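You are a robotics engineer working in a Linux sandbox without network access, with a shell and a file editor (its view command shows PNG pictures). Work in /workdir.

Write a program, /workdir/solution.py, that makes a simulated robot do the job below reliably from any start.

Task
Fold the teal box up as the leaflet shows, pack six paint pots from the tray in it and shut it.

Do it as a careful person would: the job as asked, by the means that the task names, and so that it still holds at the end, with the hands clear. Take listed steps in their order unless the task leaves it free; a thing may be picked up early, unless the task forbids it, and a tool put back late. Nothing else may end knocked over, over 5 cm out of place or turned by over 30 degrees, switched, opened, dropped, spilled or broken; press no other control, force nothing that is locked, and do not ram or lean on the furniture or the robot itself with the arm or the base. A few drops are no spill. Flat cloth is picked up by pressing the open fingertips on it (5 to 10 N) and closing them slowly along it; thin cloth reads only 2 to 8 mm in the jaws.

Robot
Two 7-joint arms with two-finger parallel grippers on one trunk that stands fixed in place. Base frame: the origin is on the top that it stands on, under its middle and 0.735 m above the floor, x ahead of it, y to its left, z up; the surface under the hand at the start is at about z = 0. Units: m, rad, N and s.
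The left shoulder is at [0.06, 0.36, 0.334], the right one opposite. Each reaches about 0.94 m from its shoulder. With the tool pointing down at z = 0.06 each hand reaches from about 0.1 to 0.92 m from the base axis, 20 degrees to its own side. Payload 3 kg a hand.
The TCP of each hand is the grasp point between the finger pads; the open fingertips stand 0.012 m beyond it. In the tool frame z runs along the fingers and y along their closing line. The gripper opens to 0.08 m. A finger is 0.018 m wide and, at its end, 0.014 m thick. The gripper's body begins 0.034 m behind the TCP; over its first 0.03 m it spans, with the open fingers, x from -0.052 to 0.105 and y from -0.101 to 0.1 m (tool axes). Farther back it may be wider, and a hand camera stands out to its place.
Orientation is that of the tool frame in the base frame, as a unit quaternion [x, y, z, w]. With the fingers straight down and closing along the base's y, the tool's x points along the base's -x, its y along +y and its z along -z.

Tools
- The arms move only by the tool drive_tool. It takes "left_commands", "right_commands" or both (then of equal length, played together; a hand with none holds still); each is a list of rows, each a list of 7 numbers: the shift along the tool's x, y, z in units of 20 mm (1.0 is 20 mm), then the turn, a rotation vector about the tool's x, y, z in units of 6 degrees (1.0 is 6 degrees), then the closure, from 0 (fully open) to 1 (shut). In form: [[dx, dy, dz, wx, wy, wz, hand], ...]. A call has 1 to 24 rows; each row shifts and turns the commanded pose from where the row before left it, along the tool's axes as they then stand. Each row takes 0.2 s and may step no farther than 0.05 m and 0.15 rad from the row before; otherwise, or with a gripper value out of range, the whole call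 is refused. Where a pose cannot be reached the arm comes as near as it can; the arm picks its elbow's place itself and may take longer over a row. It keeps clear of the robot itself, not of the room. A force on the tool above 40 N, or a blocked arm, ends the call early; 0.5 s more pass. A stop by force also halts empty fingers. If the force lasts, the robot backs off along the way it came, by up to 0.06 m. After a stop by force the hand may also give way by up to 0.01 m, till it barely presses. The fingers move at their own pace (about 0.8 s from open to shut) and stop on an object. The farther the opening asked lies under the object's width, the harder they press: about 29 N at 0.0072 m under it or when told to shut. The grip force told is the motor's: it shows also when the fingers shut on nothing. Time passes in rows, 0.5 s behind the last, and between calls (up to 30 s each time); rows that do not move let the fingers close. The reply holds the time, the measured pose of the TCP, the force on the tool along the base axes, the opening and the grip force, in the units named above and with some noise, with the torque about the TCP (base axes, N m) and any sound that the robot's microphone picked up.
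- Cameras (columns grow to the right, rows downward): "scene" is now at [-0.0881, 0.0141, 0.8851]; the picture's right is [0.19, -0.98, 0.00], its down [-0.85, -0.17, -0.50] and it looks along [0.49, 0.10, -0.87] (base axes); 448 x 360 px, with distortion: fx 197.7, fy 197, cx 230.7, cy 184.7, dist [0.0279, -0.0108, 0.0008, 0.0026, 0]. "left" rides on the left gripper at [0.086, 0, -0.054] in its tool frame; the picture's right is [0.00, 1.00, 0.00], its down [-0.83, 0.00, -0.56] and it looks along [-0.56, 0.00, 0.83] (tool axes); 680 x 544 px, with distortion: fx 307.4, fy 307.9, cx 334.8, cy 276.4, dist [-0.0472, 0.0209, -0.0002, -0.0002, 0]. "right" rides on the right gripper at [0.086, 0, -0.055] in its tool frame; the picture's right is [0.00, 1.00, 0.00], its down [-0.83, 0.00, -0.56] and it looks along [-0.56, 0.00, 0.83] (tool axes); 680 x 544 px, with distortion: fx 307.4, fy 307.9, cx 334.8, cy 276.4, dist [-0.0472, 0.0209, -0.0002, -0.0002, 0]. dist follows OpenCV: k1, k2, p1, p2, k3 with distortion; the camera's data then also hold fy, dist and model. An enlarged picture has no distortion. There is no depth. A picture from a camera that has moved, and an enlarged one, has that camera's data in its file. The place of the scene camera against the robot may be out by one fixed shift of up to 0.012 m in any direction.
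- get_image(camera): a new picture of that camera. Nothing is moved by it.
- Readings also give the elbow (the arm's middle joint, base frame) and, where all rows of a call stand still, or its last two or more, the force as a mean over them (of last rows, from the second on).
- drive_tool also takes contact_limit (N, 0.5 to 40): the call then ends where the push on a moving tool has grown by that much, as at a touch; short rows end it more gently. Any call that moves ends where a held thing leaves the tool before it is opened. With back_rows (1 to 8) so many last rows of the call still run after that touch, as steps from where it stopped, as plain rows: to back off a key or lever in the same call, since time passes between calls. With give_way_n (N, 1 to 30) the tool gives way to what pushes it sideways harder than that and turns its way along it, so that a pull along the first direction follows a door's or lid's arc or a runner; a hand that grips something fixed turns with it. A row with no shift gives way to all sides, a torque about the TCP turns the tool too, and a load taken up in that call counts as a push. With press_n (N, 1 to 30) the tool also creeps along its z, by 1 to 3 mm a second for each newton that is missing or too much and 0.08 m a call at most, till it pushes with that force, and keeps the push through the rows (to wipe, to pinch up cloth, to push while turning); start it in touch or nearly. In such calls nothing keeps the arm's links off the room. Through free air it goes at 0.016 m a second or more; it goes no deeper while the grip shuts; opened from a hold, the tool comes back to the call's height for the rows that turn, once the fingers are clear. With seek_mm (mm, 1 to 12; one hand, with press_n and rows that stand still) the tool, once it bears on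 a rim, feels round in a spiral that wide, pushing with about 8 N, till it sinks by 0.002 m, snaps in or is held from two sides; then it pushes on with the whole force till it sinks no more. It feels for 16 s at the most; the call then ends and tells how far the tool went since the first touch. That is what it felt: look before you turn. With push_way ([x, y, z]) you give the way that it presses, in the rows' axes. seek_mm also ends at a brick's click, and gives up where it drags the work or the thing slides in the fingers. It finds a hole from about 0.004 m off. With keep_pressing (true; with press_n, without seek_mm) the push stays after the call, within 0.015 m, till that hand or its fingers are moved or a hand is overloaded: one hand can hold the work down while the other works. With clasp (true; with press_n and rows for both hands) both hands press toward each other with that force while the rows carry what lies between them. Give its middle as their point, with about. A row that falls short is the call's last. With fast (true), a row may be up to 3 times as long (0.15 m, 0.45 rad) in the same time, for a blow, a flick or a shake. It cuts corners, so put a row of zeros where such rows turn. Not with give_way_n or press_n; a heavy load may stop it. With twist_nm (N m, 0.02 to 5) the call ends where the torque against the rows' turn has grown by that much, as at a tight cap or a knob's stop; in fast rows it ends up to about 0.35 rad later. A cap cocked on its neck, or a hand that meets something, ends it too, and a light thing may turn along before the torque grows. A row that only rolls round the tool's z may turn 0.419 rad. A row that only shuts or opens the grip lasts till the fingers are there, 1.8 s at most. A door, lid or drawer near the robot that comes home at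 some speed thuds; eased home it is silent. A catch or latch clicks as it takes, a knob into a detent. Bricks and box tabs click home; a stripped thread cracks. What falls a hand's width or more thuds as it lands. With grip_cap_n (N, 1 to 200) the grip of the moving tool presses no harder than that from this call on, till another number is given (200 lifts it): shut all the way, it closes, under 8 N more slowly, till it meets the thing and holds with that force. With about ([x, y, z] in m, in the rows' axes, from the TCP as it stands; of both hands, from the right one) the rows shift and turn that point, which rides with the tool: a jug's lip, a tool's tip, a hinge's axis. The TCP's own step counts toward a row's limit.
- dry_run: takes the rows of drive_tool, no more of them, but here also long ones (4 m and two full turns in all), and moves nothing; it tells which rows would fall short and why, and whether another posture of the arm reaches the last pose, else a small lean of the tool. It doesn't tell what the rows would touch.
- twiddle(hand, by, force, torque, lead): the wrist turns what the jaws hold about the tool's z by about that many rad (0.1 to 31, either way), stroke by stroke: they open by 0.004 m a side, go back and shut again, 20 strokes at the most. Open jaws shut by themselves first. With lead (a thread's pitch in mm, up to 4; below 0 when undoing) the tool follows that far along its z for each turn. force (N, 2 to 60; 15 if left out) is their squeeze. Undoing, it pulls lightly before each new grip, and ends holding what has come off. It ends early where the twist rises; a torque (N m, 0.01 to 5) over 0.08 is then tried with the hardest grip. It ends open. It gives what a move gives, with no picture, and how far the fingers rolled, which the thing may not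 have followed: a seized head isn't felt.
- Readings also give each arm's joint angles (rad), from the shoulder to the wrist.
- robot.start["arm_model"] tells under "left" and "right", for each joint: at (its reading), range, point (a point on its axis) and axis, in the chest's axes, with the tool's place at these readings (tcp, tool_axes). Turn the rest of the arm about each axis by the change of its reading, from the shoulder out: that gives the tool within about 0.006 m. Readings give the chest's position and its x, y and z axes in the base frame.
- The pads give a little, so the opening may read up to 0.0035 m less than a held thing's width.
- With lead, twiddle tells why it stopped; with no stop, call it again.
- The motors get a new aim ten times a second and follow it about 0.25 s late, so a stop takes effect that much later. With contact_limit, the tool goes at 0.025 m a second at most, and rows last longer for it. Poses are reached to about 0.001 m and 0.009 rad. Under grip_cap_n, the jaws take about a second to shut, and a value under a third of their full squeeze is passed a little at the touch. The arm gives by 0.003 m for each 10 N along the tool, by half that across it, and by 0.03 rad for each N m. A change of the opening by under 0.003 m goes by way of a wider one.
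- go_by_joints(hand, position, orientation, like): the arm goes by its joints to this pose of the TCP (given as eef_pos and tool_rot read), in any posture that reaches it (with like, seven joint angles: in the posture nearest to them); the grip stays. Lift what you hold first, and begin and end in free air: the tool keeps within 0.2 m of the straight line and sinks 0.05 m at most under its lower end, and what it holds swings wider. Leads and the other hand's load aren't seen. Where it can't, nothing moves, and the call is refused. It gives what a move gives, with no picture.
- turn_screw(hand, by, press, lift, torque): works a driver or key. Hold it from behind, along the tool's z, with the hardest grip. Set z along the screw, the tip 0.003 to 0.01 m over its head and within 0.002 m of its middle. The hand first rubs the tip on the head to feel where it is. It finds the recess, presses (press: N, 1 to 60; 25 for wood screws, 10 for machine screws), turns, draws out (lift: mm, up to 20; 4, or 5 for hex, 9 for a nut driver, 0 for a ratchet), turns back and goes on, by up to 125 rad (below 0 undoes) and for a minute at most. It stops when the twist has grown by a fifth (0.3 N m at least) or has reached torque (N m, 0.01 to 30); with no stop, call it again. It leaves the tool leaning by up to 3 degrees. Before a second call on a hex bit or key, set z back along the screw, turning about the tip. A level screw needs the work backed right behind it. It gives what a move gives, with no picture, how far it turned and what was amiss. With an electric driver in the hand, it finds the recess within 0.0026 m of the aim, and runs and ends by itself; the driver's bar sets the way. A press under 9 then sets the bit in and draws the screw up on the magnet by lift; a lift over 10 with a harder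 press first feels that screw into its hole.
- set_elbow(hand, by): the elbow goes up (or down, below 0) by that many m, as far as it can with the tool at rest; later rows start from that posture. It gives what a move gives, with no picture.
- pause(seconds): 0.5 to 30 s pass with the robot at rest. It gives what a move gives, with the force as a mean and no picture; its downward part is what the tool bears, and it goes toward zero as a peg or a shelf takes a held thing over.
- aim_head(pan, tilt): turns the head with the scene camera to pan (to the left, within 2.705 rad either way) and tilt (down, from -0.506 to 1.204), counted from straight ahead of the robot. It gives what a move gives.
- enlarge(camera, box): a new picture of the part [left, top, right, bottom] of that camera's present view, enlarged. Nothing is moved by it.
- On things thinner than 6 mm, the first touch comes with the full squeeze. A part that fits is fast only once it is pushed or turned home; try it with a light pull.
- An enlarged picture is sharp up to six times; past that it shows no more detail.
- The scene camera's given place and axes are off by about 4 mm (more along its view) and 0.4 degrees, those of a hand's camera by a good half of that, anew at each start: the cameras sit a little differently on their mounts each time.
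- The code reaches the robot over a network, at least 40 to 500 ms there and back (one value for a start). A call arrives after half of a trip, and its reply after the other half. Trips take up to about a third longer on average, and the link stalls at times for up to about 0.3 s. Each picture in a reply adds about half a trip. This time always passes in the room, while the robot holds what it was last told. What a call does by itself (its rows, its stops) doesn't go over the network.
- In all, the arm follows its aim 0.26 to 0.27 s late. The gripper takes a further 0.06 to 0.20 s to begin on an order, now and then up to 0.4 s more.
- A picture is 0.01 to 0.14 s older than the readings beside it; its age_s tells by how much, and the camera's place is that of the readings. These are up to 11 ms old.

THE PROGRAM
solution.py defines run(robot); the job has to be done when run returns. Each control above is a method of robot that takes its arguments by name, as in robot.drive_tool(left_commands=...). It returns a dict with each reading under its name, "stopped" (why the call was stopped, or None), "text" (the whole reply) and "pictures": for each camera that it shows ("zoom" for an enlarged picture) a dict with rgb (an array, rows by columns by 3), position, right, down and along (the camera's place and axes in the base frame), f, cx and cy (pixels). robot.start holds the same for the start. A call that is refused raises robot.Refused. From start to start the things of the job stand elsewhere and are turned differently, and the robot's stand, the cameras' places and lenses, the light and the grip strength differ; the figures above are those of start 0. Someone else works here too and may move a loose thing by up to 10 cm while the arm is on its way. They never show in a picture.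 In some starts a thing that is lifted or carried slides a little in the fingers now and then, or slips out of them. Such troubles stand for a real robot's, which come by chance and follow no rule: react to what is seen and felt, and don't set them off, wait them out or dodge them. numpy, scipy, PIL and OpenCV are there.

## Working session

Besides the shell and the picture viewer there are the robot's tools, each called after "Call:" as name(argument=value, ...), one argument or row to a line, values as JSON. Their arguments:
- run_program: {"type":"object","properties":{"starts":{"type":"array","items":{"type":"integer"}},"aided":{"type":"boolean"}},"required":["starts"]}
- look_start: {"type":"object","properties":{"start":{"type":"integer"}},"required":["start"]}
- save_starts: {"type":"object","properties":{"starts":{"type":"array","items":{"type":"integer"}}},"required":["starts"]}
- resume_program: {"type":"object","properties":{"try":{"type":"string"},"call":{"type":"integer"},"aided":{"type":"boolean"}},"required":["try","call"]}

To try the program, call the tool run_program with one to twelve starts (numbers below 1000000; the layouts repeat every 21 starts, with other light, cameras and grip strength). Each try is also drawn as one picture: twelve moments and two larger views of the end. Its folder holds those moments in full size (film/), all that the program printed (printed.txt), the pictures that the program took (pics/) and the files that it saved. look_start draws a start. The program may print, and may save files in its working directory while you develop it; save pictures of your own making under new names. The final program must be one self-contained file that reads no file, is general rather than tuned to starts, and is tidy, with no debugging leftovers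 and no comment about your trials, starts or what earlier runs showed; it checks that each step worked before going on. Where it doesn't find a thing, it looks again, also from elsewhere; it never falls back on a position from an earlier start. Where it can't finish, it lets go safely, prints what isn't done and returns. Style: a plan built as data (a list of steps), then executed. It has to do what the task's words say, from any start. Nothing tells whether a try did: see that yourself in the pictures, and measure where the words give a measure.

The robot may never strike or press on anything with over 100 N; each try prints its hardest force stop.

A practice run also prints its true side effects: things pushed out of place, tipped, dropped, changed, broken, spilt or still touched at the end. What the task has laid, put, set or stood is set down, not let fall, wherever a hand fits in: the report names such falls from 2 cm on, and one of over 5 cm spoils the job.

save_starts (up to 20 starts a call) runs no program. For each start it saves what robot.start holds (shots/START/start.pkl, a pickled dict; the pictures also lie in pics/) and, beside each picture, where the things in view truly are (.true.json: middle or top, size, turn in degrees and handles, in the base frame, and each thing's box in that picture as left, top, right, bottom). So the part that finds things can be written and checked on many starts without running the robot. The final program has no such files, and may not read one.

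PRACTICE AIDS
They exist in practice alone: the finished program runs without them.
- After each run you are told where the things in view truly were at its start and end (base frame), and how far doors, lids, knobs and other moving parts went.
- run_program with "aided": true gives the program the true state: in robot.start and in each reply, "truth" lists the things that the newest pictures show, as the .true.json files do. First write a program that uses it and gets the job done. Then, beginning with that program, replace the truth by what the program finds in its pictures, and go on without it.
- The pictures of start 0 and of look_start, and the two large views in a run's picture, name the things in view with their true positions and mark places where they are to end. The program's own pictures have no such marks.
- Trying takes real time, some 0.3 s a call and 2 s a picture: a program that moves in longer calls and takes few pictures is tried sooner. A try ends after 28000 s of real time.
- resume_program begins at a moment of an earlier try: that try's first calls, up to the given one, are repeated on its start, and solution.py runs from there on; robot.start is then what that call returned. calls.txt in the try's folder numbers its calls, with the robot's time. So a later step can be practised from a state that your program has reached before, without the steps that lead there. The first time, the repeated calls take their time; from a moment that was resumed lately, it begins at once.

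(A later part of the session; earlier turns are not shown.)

Call:
resume_program(
  try="075_start32",
  call=347,
  aided=true,
)

```text
start 32: the program ran to its end; ended at 674 s after 19 calls; force stops 0; side effects: paint box inner is still touched; paint box right back ear is still touched; paint box left back ear is still touched; paint box roll is still touched; picture: runs/085_start32/film.png
truly, at the start (base frame, m): teal box middle [0.196, 0.149, 0.002], turned -61.0 degrees; paint pot middle [0.165, -0.119, 0.018], turned -57.0 degrees; teal box inside top [0.197, 0.15, 0.003], turned -61.0 degrees; paint pot middle [0.257, -0.151, 0.018], turned -55.0 degrees; paint pot middle [0.101, -0.149, 0.018], turned -85.0 degrees; paint pot middle [0.13, -0.21, 0.018], turned -71.0 degrees; paint pot middle [0.193, -0.181, 0.018], turned -83.0 degrees; paint pot middle [0.228, -0.09, 0.018], turned -69.0 degrees; box leaflet middle [0.641, 0.166, 0.133], turned -101.0 degrees; folded blue t-shirt middle [0.326, -0.467, 0.031], turned -89.0 degrees; folded green t-shirt middle [0.328, -0.463, 0.01], turned -91.0 degrees; teal box right lid wing middle [0.421, 0.161, 0.002], turned to 0.0 degrees (shut 90.0, open 0.0); teal box right back ear middle [0.338, 0.103, 0.002], turned to 0.0 degrees (shut 90.0, open 0.0); teal box lid flap middle [0.451, 0.291, 0.002], turned to 0.0 degrees (shut 90.0, open 0.0); teal box lid middle [0.37, 0.246, 0.002], turned to 0.0 degrees (shut 90.0, open 0.0); teal box right side middle [0.249, 0.054, 0.002], turned to -0.0 degrees (shut 90.0, open 0.0)
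truly, at the end (base frame, m): teal box middle [0.355, 0.196, 0.001], turned -2.0 degrees; paint pot middle [0.165, -0.119, 0.018], turned -57.0 degrees; teal box inside top [0.355, 0.198, 0.003], turned -2.0 degrees; paint pot middle [0.257, -0.151, 0.018], turned -55.0 degrees; paint pot middle [0.101, -0.149, 0.018], turned -85.0 degrees; paint pot middle [0.13, -0.21, 0.018], turned -71.0 degrees; paint pot middle [0.193, -0.181, 0.018], turned -83.0 degrees; paint pot middle [0.228, -0.09, 0.018], turned -69.0 degrees; teal box front wall middle [0.352, 0.12, 0.027], turned to 89.8 degrees (shut 90.0, open 0.0); teal box inner wall middle [0.352, 0.127, 0.03], turned to 107.9 degrees (shut 90.0, open 0.0); teal box wall top middle [0.352, 0.123, 0.054], turned to 71.1 degrees (shut 90.0, open 0.0); teal box back wall middle [0.358, 0.299, 0.002], turned to 0.2 degrees (shut 90.0, open 0.0); teal box right front ear middle [0.406, 0.121, 0.026], turned to 89.6 degrees (shut 90.0, open 0.0); teal box left front ear middle [0.298, 0.125, 0.026], turned to 89.6 degrees (shut 90.0, open 0.0); teal box left back ear middle [0.301, 0.282, 0.026], turned to 68.2 degrees (shut 90.0, open 0.0); teal box right back ear middle [0.414, 0.278, 0.026], turned to 68.0 degrees (shut 90.0, open 0.0)
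truly, parts that move: teal box right lid wing turns from 90 (shut) to 0 (open) degrees: 0 at the start, 0 to 0 on the way, 0 at the end; teal box right back ear turns from 90 (shut) to 0 (open) degrees: 0 at the start, 0 to 72.3 on the way, 68 at the end; teal box lid flap turns from 90 (shut) to 0 (open) degrees: 0 at the start, 0 to 0 on the way, 0 at the end; teal box lid turns from 90 (shut) to 0 (open) degrees: 0 at the start, 0 to 0 on the way, 0 at the end; teal box right side turns from 90 (shut) to 0 (open) degrees: -0 at the start, -0 to -0 on the way, -0 at the end; teal box wall top turns from 90 (shut) to 0 (open) degrees: 22.8 at the start, 16.5 to 71.1 on the way, 71.1 at the end; teal box inner wall turns from 90 (shut) to 0 (open) degrees: 136.1 at the start, 100.9 to 136.1 on the way, 107.9 at the end; teal box front wall turns from 90 (shut) to 0 (open) degrees: 90.6 at the start, 89.8 to 90.6 on the way, 89.8 at the end
```

```bash
cd /workdir; python3 dev/latch.py 085 30 5
```

```text
355 r p12 -1 -70.8 23.7 F-1 10 o16.9 g0 | 90 50 120 -1 -1 90 90  
356 r p30 -1 -69.6 22.1 F-2 29 o17.4 g2 | 90 67 103 -1 -1 90 90  
357 r p30 -1 -69.9 21.8 F3 27 o16.7 g1 | 90 69 101 -1 -1 90 90  
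358 r p16 -0 -73.7 21.8 F-4 19 o9.0 g16 | 90 69 111 -1 -1 90 90  
359 r p16 -0 -73.8 21.9 F3 14 o9.0 g15 | 90 69 111 -1 -1 90 90  
360 r p30 -0 -73.7 21.8 F-6 29 o9.0 g15 | 90 69 111 -1 -1 90 90  
361 r p30 0 -73.7 21.7 F4 28 o9.0 g16 | 90 70 110 -1 -1 90 90  
362 r p30 0 -73.8 21.6 F2 30 o9.4 g11 | 90 70 110 -1 -1 90 90  
363 r p30 0 -73.9 21.6 F2 30 o9.5 g7 | 90 70 110 -1 -1 90 90  
364 r p30 -0 -74.0 21.5 F2 30 o9.8 g4 | 90 70 109 -1 -1 90 90  
365 r p30 -0 -73.0 21.5 F2 30 o10.2 g1 | 90 71 108 -1 -1 90 90  
366 r p30 -0 -73.1 21.5 F2 30 o10.2 g1 | 90 71 108 -1 -1 90 90  
```

```bash
cd /workdir; wc -l src/*.py; cat dev/x.py
```

```text
   65 src/10_util.py
  153 src/20_arm.py
  200 src/30_box.py
  271 src/40_vision.py
  126 src/50_rig.py
  261 src/60_planner.py
  348 src/70_moves.py
  446 src/80_job.py
   43 src/90_plan.py
 1913 total
def main(j):
    rig=j.rig; hand='right'; j.holding='left'; rig.gap['right']=0; rig.gap['left']=47
    inward=j.box.axes[:,1]; j.view('right'); tilt=-np.radians(1)*j.box.axes[:,0]
    def ease(to): return np.clip((rig.force(hand)@inward-to)/ARM_STIFFNESS,-3*MM,3*MM)*inward
    rig.press('left',12)
    rig.bear(hand,24,None,(20-rig.opening(hand))/2*MM*inward,count=4)
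    rig.bear(hand,24,None,(27.5*MM-rig.pose(hand)[0][2])*UP)
    rig.bear(hand,0,None,-5*MM*inward,count=10)
    rig.bear(hand,17,None,ease(2),count=4)
    for g,n,dy in ((17,12,0),(17,30,-1),(17,30,0),(6,16,0),(6,16,0),(6,30,0),(6,30,0)):
        if 'click' not in rig.heard: rig.bear(hand,g,n,ease(1)+dy*MM*inward)
    for a,b in ((6,7.5),(7.5,8.2),(8.2,8.9),(8.9,9.6),(9.6,11)):
        rows=[]
        for rig.gap[hand] in np.linspace(a,b,8): rows.append(rig.row(hand))
        rig.take(rig.robot.drive_tool(right_commands=rows,press_n=30,keep_pressing=True),may_stop=True)
```

```bash
cd /workdir; cat src/80_job.py
```

```text
# ---------------------------------------------------------------- the job

HOLD_FORCE, DRAG_FORCE, LIGHT_FORCE, BRACE_FORCE = 25, 15, 15, 12
TRIES = 5
ARM_STIFFNESS = 2400                    # N/m
PRIED = 14                              # degrees from which a finger gets behind a panel
HEAD = {"pan": 0.3, "tilt": 1.1}
SEARCH = {"leaflet": ((0.5, 0.1, -90), (0.22, 0.35, 45)),       # the middle and the spread of the places searched
          "tray": ((0.3, 0.05, 0), (0.3, 0.45, 90)), "box": ((0.25, 0.1, -40), (0.3, 0.35, 180))}
NEARBY = 0.11, 0.11, 40
RIM, FLAT_AREA = ((-65, RIM_Y), (65, RIM_Y)), ((-66, -170), (66, 258))


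class Job:
    def __init__(self, robot):
        self.rig = Rig(robot)
        chest = np.array(robot.start["chest position"])
        self.arms = {hand: Arm(robot.start["arm_model"][hand], chest) for hand in HANDS}
        self.room = Room([arm.points[0] for arm in self.arms.values()])
        self.rng = np.random.default_rng(0)
        self.planner = Planner(self.arms, self.room, self.rng)
        self.eyes, self.overview = Eyes(self.rng), None
        self.box = Box(*SEARCH["box"][0])
        self.holding, self.hover = None, None       # the hand that holds the card down, and the height it came from
        self.way_back = []                          # to where a pot in the jaws was taken

    def attempt(self, step):
        """Do a step; where it goes wrong, step back, look at everything anew and try again."""
        for tries in range(TRIES):
            self.planner.whim = 0.5 * tries
            try:
                if tries:
                    self.survey()
                getattr(self, step.action)(*step.args)
                return True
            except (Failed, self.rig.robot.Refused) as trouble:
                print(f"Trying to {step.title}: {trouble}")
        return False

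    # ------------------------------------------------------------ getting the arms about

    def withdraw(self):
        """Let go of whatever the hands hold, a pot where it was taken, and bring both out of the way."""
        for hand in sorted(HANDS, key=lambda hand: hand == self.holding):
            if self.way_back and self.rig.squeezes(hand):
                self.rig.lift(hand, self.way_back[0].p[2])
                self.rig.drive(hand, self.way_back[:1])
                self.rig.drive(hand, self.way_back[1:], contact_limit=5)
                self.rig.grip(hand, self.rig.opening(hand) + 12)
            elif CARD / 2 < self.rig.opening(hand) < 38:
                self.rig.grip(hand, min(4 * self.rig.opening(hand) + 12, 70), grip_cap_n=200)
            self.rig.lift(hand, 0.16 if self.overview else PARKED[hand][2])
        self.holding, self.way_back = None, []
        if not self.travel([(hand, self.planner.parked[hand], 0) for hand in HANDS]):
            raise Failed("the arms find no way back")

    def obstacles(self):
        return np.vstack([self.room.pot_points(), self.box.raised_points()])

    def routes(self, legs, direct):
        """Routes for a series of (hand, joints, gap), one arm moving at a time; None if one of them is blocked."""
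        q, found = {hand: self.rig.joints(hand) for hand in HANDS}, []
        for hand, goal, gap in legs:
            if length(goal - q[hand]) < 0.02:
                continue
            route = self.planner.route(hand, q[hand], goal, q[OTHER[hand]], self.obstacles(),
                                       max(gap, self.rig.gap[hand]), direct)
            if route is None:
                return None
            found += [(hand, via) for via in route]
            q[hand] = goal
        return found

    def travel(self, legs):
        """Bring one arm or both to their postures, with the other out of the way first if need be."""
        asides = [[]] + [[(hand, self.planner.parked[hand], 0)] for hand in HANDS if not self.holding]
        refusals = 0
        for aside, order in itertools.product([[]] + asides, itertools.permutations(legs)):
            moves = self.routes(aside + list(order), direct=not refusals) if refusals < 3 else None
            if moves is not None:
                if all(self.rig.swing(hand, self.arms[hand], q) for hand, q in moves):
                    return True
                refusals += 1
        return False

    def begin(self, *options):
        legs = [(option.hand, option.q[0], option.path.legs[0][0].gap) for option in options]
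        idle = OTHER[options[0].hand]
        if len(options) == 1 and self.planner.berth(options[0], self.rig.joints(idle)) < 0.04:
            legs.insert(0, (idle, self.planner.parked[idle], 0))
        plans = {option.hand: self.box.placed(key_ways(option.path)) for option in options}
        if not (self.travel(legs) and self.rig.reaches(plans)):
            return False
        for option in options:
            gap = option.path.legs[0][0].gap
            if gap != self.rig.gap[option.hand]:
                self.rig.grip(option.hand, gap)
        return True

    def let_go(self):
        if self.holding:
            hand, self.holding = self.holding, None
            self.rig.lift(hand, self.hover)

    def better_place(self, works, holds=()):
        place = self.planner.easiest_place(self.box, works, holds)
        if place is None:
            raise Failed("the arms reach it nowhere")
        return place

    def take_up(self, works, holds=(), force=HOLD_FORCE):
        """Have one hand hold the card and the other stand at the start of a path. Gives that hand and the path's legs."""
        for _, *options in self.planner.choices(self.box, works, holds):
            if self.begin(*options):
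                self.check_unmoved()
                if holds:
                    down = options[0].path.legs[0]
                    self.holding, self.hover = options[0].hand, down[0].p[2] * MM
                    self.follow(self.holding, down, rest=1)
                    self.rig.press(self.holding, force)
                return options[-1].hand, options[-1].path.legs
        return None

    def ready(self, works, holds, force=HOLD_FORCE):
        """Take up a move, with the box moved first if the arms cannot do it where it lies."""
        for attempt in range(3):
            if attempt:
                self.move_box(self.better_place(works, holds))
            taken = self.take_up(works, holds, force)
            if taken:
                return taken
        raise Failed("it is out of the arms' reach")

    def follow(self, hand, ways, **options):
        self.rig.drive(hand, self.box.placed(ways), **options)

    def check_pinch(self, hand):
        if not CARD / 2 < self.rig.opening(hand) < 4 * CARD:
            raise Failed("the jaws do not hold the card")

    def check_fold(self, name, expected, least):
        self.let_go()
        self.box.folds[name] = expected
        self.look(name)
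        if self.box.folds[name] < least:
            raise Failed(f"the {name} stands at only {self.box.folds[name]:.0f} degrees")

    # ------------------------------------------------------------ looking

    def view(self, camera, around=None):
        """A new view from a camera. The scene camera's can be enlarged around some points."""
        if around is None:
            picture = self.rig.robot.get_image(camera=camera)["pictures"][camera]
        else:
            picture = self.rig.robot.enlarge(camera=camera, box=self.overview.frame(around))["pictures"]["zoom"]
        joints, gaps = ({hand: read(hand) for hand in HANDS} for read in (self.rig.joints, self.rig.opening))
        return View(camera, picture, self.eyes.mounts, self.planner.hiders(joints, gaps, camera))

    def views(self, *clouds):
        """Each set of points from the scene camera, and all from the hands that are near them."""
        near = [hand for hand in HANDS if length(np.vstack(clouds) - self.rig.pose(hand)[0]).min() < 0.26]
        return [self.view("scene", cloud) for cloud in clouds] + [self.view(hand) for hand in near]

    def hover_over(self, spot, hand, closing):
        choices = self.planner.choices(self.box, view_paths(self.box.local(spot), closing), hands=[hand])
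        return any(self.begin(option) for _, option in choices)

    def vantages(self, *clouds):
        """Views of some sets of points: as the arms stand, then with them out of the way, then with a hand above."""
        yield self.views(*clouds)
        self.withdraw()
        yield self.views(*clouds)
        for closing, cloud, hand in itertools.product((90, 270), clouds, HANDS):
            if self.hover_over(cloud.mean(0), hand, closing):
                yield self.views(*clouds)

    def survey(self):
        self.withdraw()
        self.rig.take(self.rig.robot.aim_head(**HEAD))
        self.overview = self.view("scene")
        for name in PLATES:
            place, seen, _ = self.eyes.find_plate(name, self.overview, *SEARCH[name])
            if seen < 0.25:
                raise Failed(f"the {name} cannot be made out")
            setattr(self.room, name, place)
        self.box = self.eyes.find_box(self.box, [self.view("scene", TABLE_CORNERS)], SEARCH["box"][1]).sighting.box
        self.look()
        self.look_at_pots(anew=True)

    def calibrate(self, *closings):
        """Views of the blank from several sides show how each camera really sits on its mount."""
        for hand, closing in itertools.product(HANDS, closings):
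            if self.hover_over(self.box.world(50 * Y), hand, closing):
                self.look()
        self.survey()

    def believe(self, fit, *folds):
        if fit.sure(folds):
            self.box = fit.sighting.box
            self.eyes.learn(fit)
        return fit.sure(folds)

    def look(self, *folds):
        """Measure where the box lies, and for certain how some of its folds stand."""
        for views in self.vantages(self.box.points()):
            if self.believe(self.eyes.find_box(self.box, views, NEARBY, folds), *folds):
                return
        raise Failed("the box cannot be made out")

    def see_pots(self, views, believed):
        """The pots in some views, and those believed to stand elsewhere. False if they do not add up."""
        lids = [(length(lid - view.position) ** 2 / view.position[2], lid) for view in views for lid in find_lids(view)]
        lids = [lid for _, lid in sorted(lids, key=lambda pair: pair[0]) if self.room.leaflet_distance(lid) > 0]
        for pots in (distinct(lids), distinct(lids + believed)):
            if len(pots) == POTS:
                self.room.pots = pots
                return True
        return False

    def look_at_pots(self, anew=False):
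        tray = SQUARE * 0.2 + self.room.tray * (1, 1, 0)
        seen = []
        for views in self.vantages(tray, self.box.world(SQUARE * 120)):
            seen += views
            if self.see_pots(seen, [] if anew else self.room.pots):
                return
        raise Failed("not all pots are to be seen standing")

    def check_unmoved(self):
        """As far as can be seen from here, nothing has been moved while the arms were on their way."""
        planned, self.overview = self.box, self.view("scene")
        fit = self.eyes.find_box(planned, self.views(planned.points()), NEARBY)
        self.believe(fit)
        if fit.sighting.box.gone(planned) > 0.015 and fit.doubt < 0.005 or fit.sighting.score < -10:
            raise Failed("the box is not where it was")
        for name in PLATES:
            _, there, here = self.eyes.find_plate(name, self.overview, getattr(self.room, name), NEARBY)
            if there > max(here + 0.15, 0.25):
                raise Failed(f"the {name} is not where it was")

    # ------------------------------------------------------------ moving the box

    def bring(self, *place):
        self.move_box(self.room.settle(self.box.moved(place)))

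    def move_box(self, goal):
        for _ in range(16):
            if self.box.gone(self.box.moved(goal)) < 0.015:
                return
            boxes = [self.box.moved(place) for place in self.room.slide(self.box, goal)]
            if not any(move(boxes[:count]) for count in (None, 7, 4, 2) for move in (self.carry, self.drag)):
                raise Failed("neither hand can move the box")
            self.look()
        raise Failed("the box does not follow the hand")

    def drag(self, boxes):
        gone = np.cumsum([a.gone(b) for a, b in zip(boxes, boxes[1:])])
        boxes = boxes[:2 + np.searchsorted(gone, 0.9 * gone[-1] / np.ceil(gone[-1] / 0.17))]
        taken = self.take_up(drag_paths(boxes, self.rng))
        if taken:
            hand, (down, along, leave) = taken
            self.follow(hand, down, rest=1)
            self.rig.press(hand, DRAG_FORCE)
            self.follow(hand, along, may_stop=True, press_n=DRAG_FORCE, push_way=self.rig.downward(hand))
            self.box = min(boxes, key=lambda box: length(box.world(down[-1].p) - self.rig.pose(hand)[0]))
            self.rig.lift(hand, leave[0].p[2] * MM)
        return taken

    def carry(self, boxes):
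        paths = carry_paths(boxes)
        taken = paths and self.take_up(paths)
        if taken:
            self.lead(taken[0], *taken[1])
            self.box = boxes[-1]
        return taken

    def lead(self, hand, down, along, leave):
        """Pinch the card, take it along some ways and let it go."""
        self.follow(hand, down)
        self.rig.grip(hand, 0)
        self.check_pinch(hand)
        self.follow(hand, along, rest=1)
        self.check_pinch(hand)
        self.rig.grip(hand, leave[0].gap)
        self.follow(hand, leave)

    # ------------------------------------------------------------ folding

    def skim(self, hand, way):
        """Go down to just over the table in ever smaller steps, by what the arm reads."""
        for _ in range(4):
            miss = self.rig.pose(hand)[0][2] - way.p[2] * MM
            if -0.2 * MM < miss < 0.55 * MM:
                break
            self.rig.shift(hand, -0.8 * miss * UP, way.speed, rest=1)

    def pry(self, name, area):
        holds = hold_paths(area, [{name: 35}, {name: 65}], self.rng)
        hand, (down, low, bite, lift, leave) = self.ready(pry_paths(name), holds)
        self.follow(hand, down, rest=1)
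        self.skim(hand, *low)
        self.follow(hand, bite, rest=2)
        self.follow(hand, lift + leave)
        self.check_fold(name, spring_back(55), PRIED)

    def fold_up(self, name, to, pry_area, sweep_area):
        if self.box.folds.get(name, 0) < PRIED:
            self.pry(name, pry_area)
        holds = hold_paths(sweep_area, [{name: a} for a in np.linspace(self.box.folds[name], to, 6)], self.rng)
        hand, (down, fold, back, leave) = self.ready(sweep_paths(self.box, name, to), holds)
        self.follow(hand, down + fold, rest=2)
        self.follow(hand, back + leave)
        self.check_fold(name, spring_back(to), spring_back(to) - 10)

    def turn_ear(self, name):
        holds = hold_paths(FLAT_AREA, [{name: a} for a in range(0, 151, 30)], self.rng)
        hand, legs = self.ready(ear_paths(self.box, name), holds)
        self.lead(hand, *legs)
        self.check_fold(name, spring_back(EAR_TURN), 55)

    def raise_front(self):
        holds = hold_paths(((-50, 0), (50, 55)), [rolled(91, 10, 58)], self.rng)
        hand, (down, push, leave) = self.ready(front_paths(), holds)
        self.follow(hand, down + push, rest=2)
        self.follow(hand, leave)
        self.box.folds["inner wall"] = spring_back(65)
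        self.check_fold("front wall", spring_back(91), 35)

    def roll_in(self):
        hand, (down, over, leave) = self.ready(roll_paths(), brace_paths(self.box), BRACE_FORCE)
        self.rig.heard = ""
        self.follow(hand, down + over[:-1])
        self.follow(hand, over[-1:], rest=5, may_stop=True)
        self.rig.gap[self.holding] = 47
        for squeeze in (12, 16, 9, 20, 12, 16, 9, 12):
            if "click" not in self.rig.heard:
                self.rig.press(self.holding, BRACE_FORCE)
                self.seat_tabs(hand, squeeze)
        latched = "click" in self.rig.heard
        self.rig.grip(hand, 36 if latched else 70, grip_cap_n=200)
        self.rig.lift(hand, leave[0].p[2] * MM)
        if not latched:
            raise Failed("the tabs did not click into their slots")
        self.box.folds.update({name: 90 for name in PANELS if "side" in name or "front" in name}, **rolled(90, 88, 92))
        self.check_fold("front wall", 90, 80)

    def seat_tabs(self, hand, squeeze):
        """The jaws lightly squeeze the tabs over their slots, and the palm presses the wall down until they drop in."""
        inward = self.box.axes[:, 1]
        self.rig.bear(hand, [24] * 4, None, (20 - self.rig.opening(hand)) / 2 * MM * inward)
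        self.rig.bear(hand, [24] * 7, None, (27.5 * MM - self.rig.pose(hand)[0][2]) * UP)
        self.rig.bear(hand, [0] * 10, None, -5 * MM * inward, grip_cap_n=squeeze)
        for newtons in (8, 8, 14, 20, 25, 30, 30):
            ease = np.clip((self.rig.force(hand) @ inward + 1) / ARM_STIFFNESS, -3 * MM, 3 * MM)
            self.rig.bear(hand, [0] * 8, newtons, ease * inward)
        self.rig.bear(hand, [18] * 6, 28)
        self.rig.bear(hand, [18] * 6, 2)

    def clamp_ear(self, name):
        hand, (down, fold, leave) = self.ready(clamp_paths(self.box, name), hold_paths(RIM, AS_IT_IS, self.rng, RIM_HEIGHT))
        self.follow(hand, down + fold, rest=3)
        self.follow(hand, leave)
        self.check_fold(name, spring_back(170), 80)

    def raise_lid(self):
        hand, legs = self.ready(raise_paths(), hold_paths(RIM, AS_IT_IS, self.rng, RIM_HEIGHT), LIGHT_FORCE)
        self.lead(hand, *legs)
        self.check_fold("back wall", 22, 12)

    # ------------------------------------------------------------ packing and shutting

    def pack(self, count):
        """Put pots into the box until so many are seen in it."""
        for _ in range(2 * POTS):
            self.look_at_pots(anew=count == POTS)
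            packed = [self.box.local(pot) for pot in self.room.pots if self.box.holds(pot)]
            if len(packed) >= count:
                return
            self.pack_one(next_spot(packed, self.rng))
            self.look()
        raise Failed("the pots do not stay in the box")

    def pack_one(self, spot):
        """Put a pot on a spot in the box. If no hand can, move a pot on the tray or else the box, so that one can."""
        goal, bearings = np.append(spot[:2], CARD + POT_HEIGHT), (spot[2], spot[2] + 180)
        loose = sorted((pot for pot in self.room.pots if not self.box.holds(pot)), key=lambda pot: length(pot - self.box.origin))
        if any(self.transfer(pot, goal, bearings) for pot in loose):
            return
        handy = self.room.handy_spot(self.box.origin, loose[0])
        if length(handy - loose[0]) < 0.03:
            self.move_box(self.better_place(pot_paths(goal, goal, bearings)))
        elif not self.transfer(loose[0], self.box.local(handy), range(0, 360, 90), (0, -14, 14, -27, 27)):
            raise Failed("no pot is within reach")

    def transfer(self, pot, goal, *manner):
        choices = self.planner.choices(self.box, pot_paths(self.box.local(pot), goal, *manner), spare=pot)
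        option = next((option for _, option in choices if self.begin(option)), None)
        if not option:
            return False
        hand, (down, across, settle, leave) = option.hand, option.path.legs
        down = self.box.placed(down + across[:1])
        self.check_unmoved()
        others = [other for other in self.room.pots if other is not pot]
        seen = self.see_pots([self.view(hand)], others)
        shift = min((other - pot for other in self.room.pots), key=length)
        if not seen or length(shift) > 0.012:
            raise Failed("a pot is not where it was")
        hover, low, lifted = (way._replace(p=way.p + shift) for way in down)
        self.rig.drive(hand, [hover, low], rest=1)
        self.way_back = [way._replace(gap=0) for way in (lifted, low)]
        self.rig.grip(hand, 0)
        for ways in ([lifted], self.box.placed(across[1:-1])):
            self.check_pot(hand)
            self.rig.drive(hand, [way._replace(gap=0) for way in ways])
        self.check_pot(hand)
        self.check_unmoved()
        self.follow(hand, [across[-1]._replace(gap=0)])
        self.follow(hand, [settle[0]._replace(gap=0)], contact_limit=5)
        self.rig.grip(hand, POT_RELEASE)
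        self.way_back = []
        self.follow(hand, leave)
        self.room.pots = others
        return True

    def check_pot(self, hand):
        if abs(self.rig.opening(hand) - 2 * POT_RADIUS) > 6:
            raise Failed("the jaws do not hold the pot")

    def shut(self):
        hand, (down, over, tuck, shut, leave) = self.ready(shut_paths(self.box), steady_paths(self.rng), BRACE_FORCE)
        self.follow(hand, down + over)
        for way in tuck:
            self.follow(hand, [way])
        self.holding = None
        self.rig.shift(OTHER[hand], 0.012 * UP)
        self.rig.shift(OTHER[hand], -0.04 * self.rig.aim[OTHER[hand]][1][:, 2])
        self.follow(hand, shut, rest=1)
        self.rig.lift(hand, leave[0].p[2] * MM)
        self.box.folds.update({"back wall": 90, "lid flap": 90})
        self.check_fold("lid", 90, 84)

    def finish(self):
        self.withdraw()
        self.check_fold("lid", 90, 84)
```

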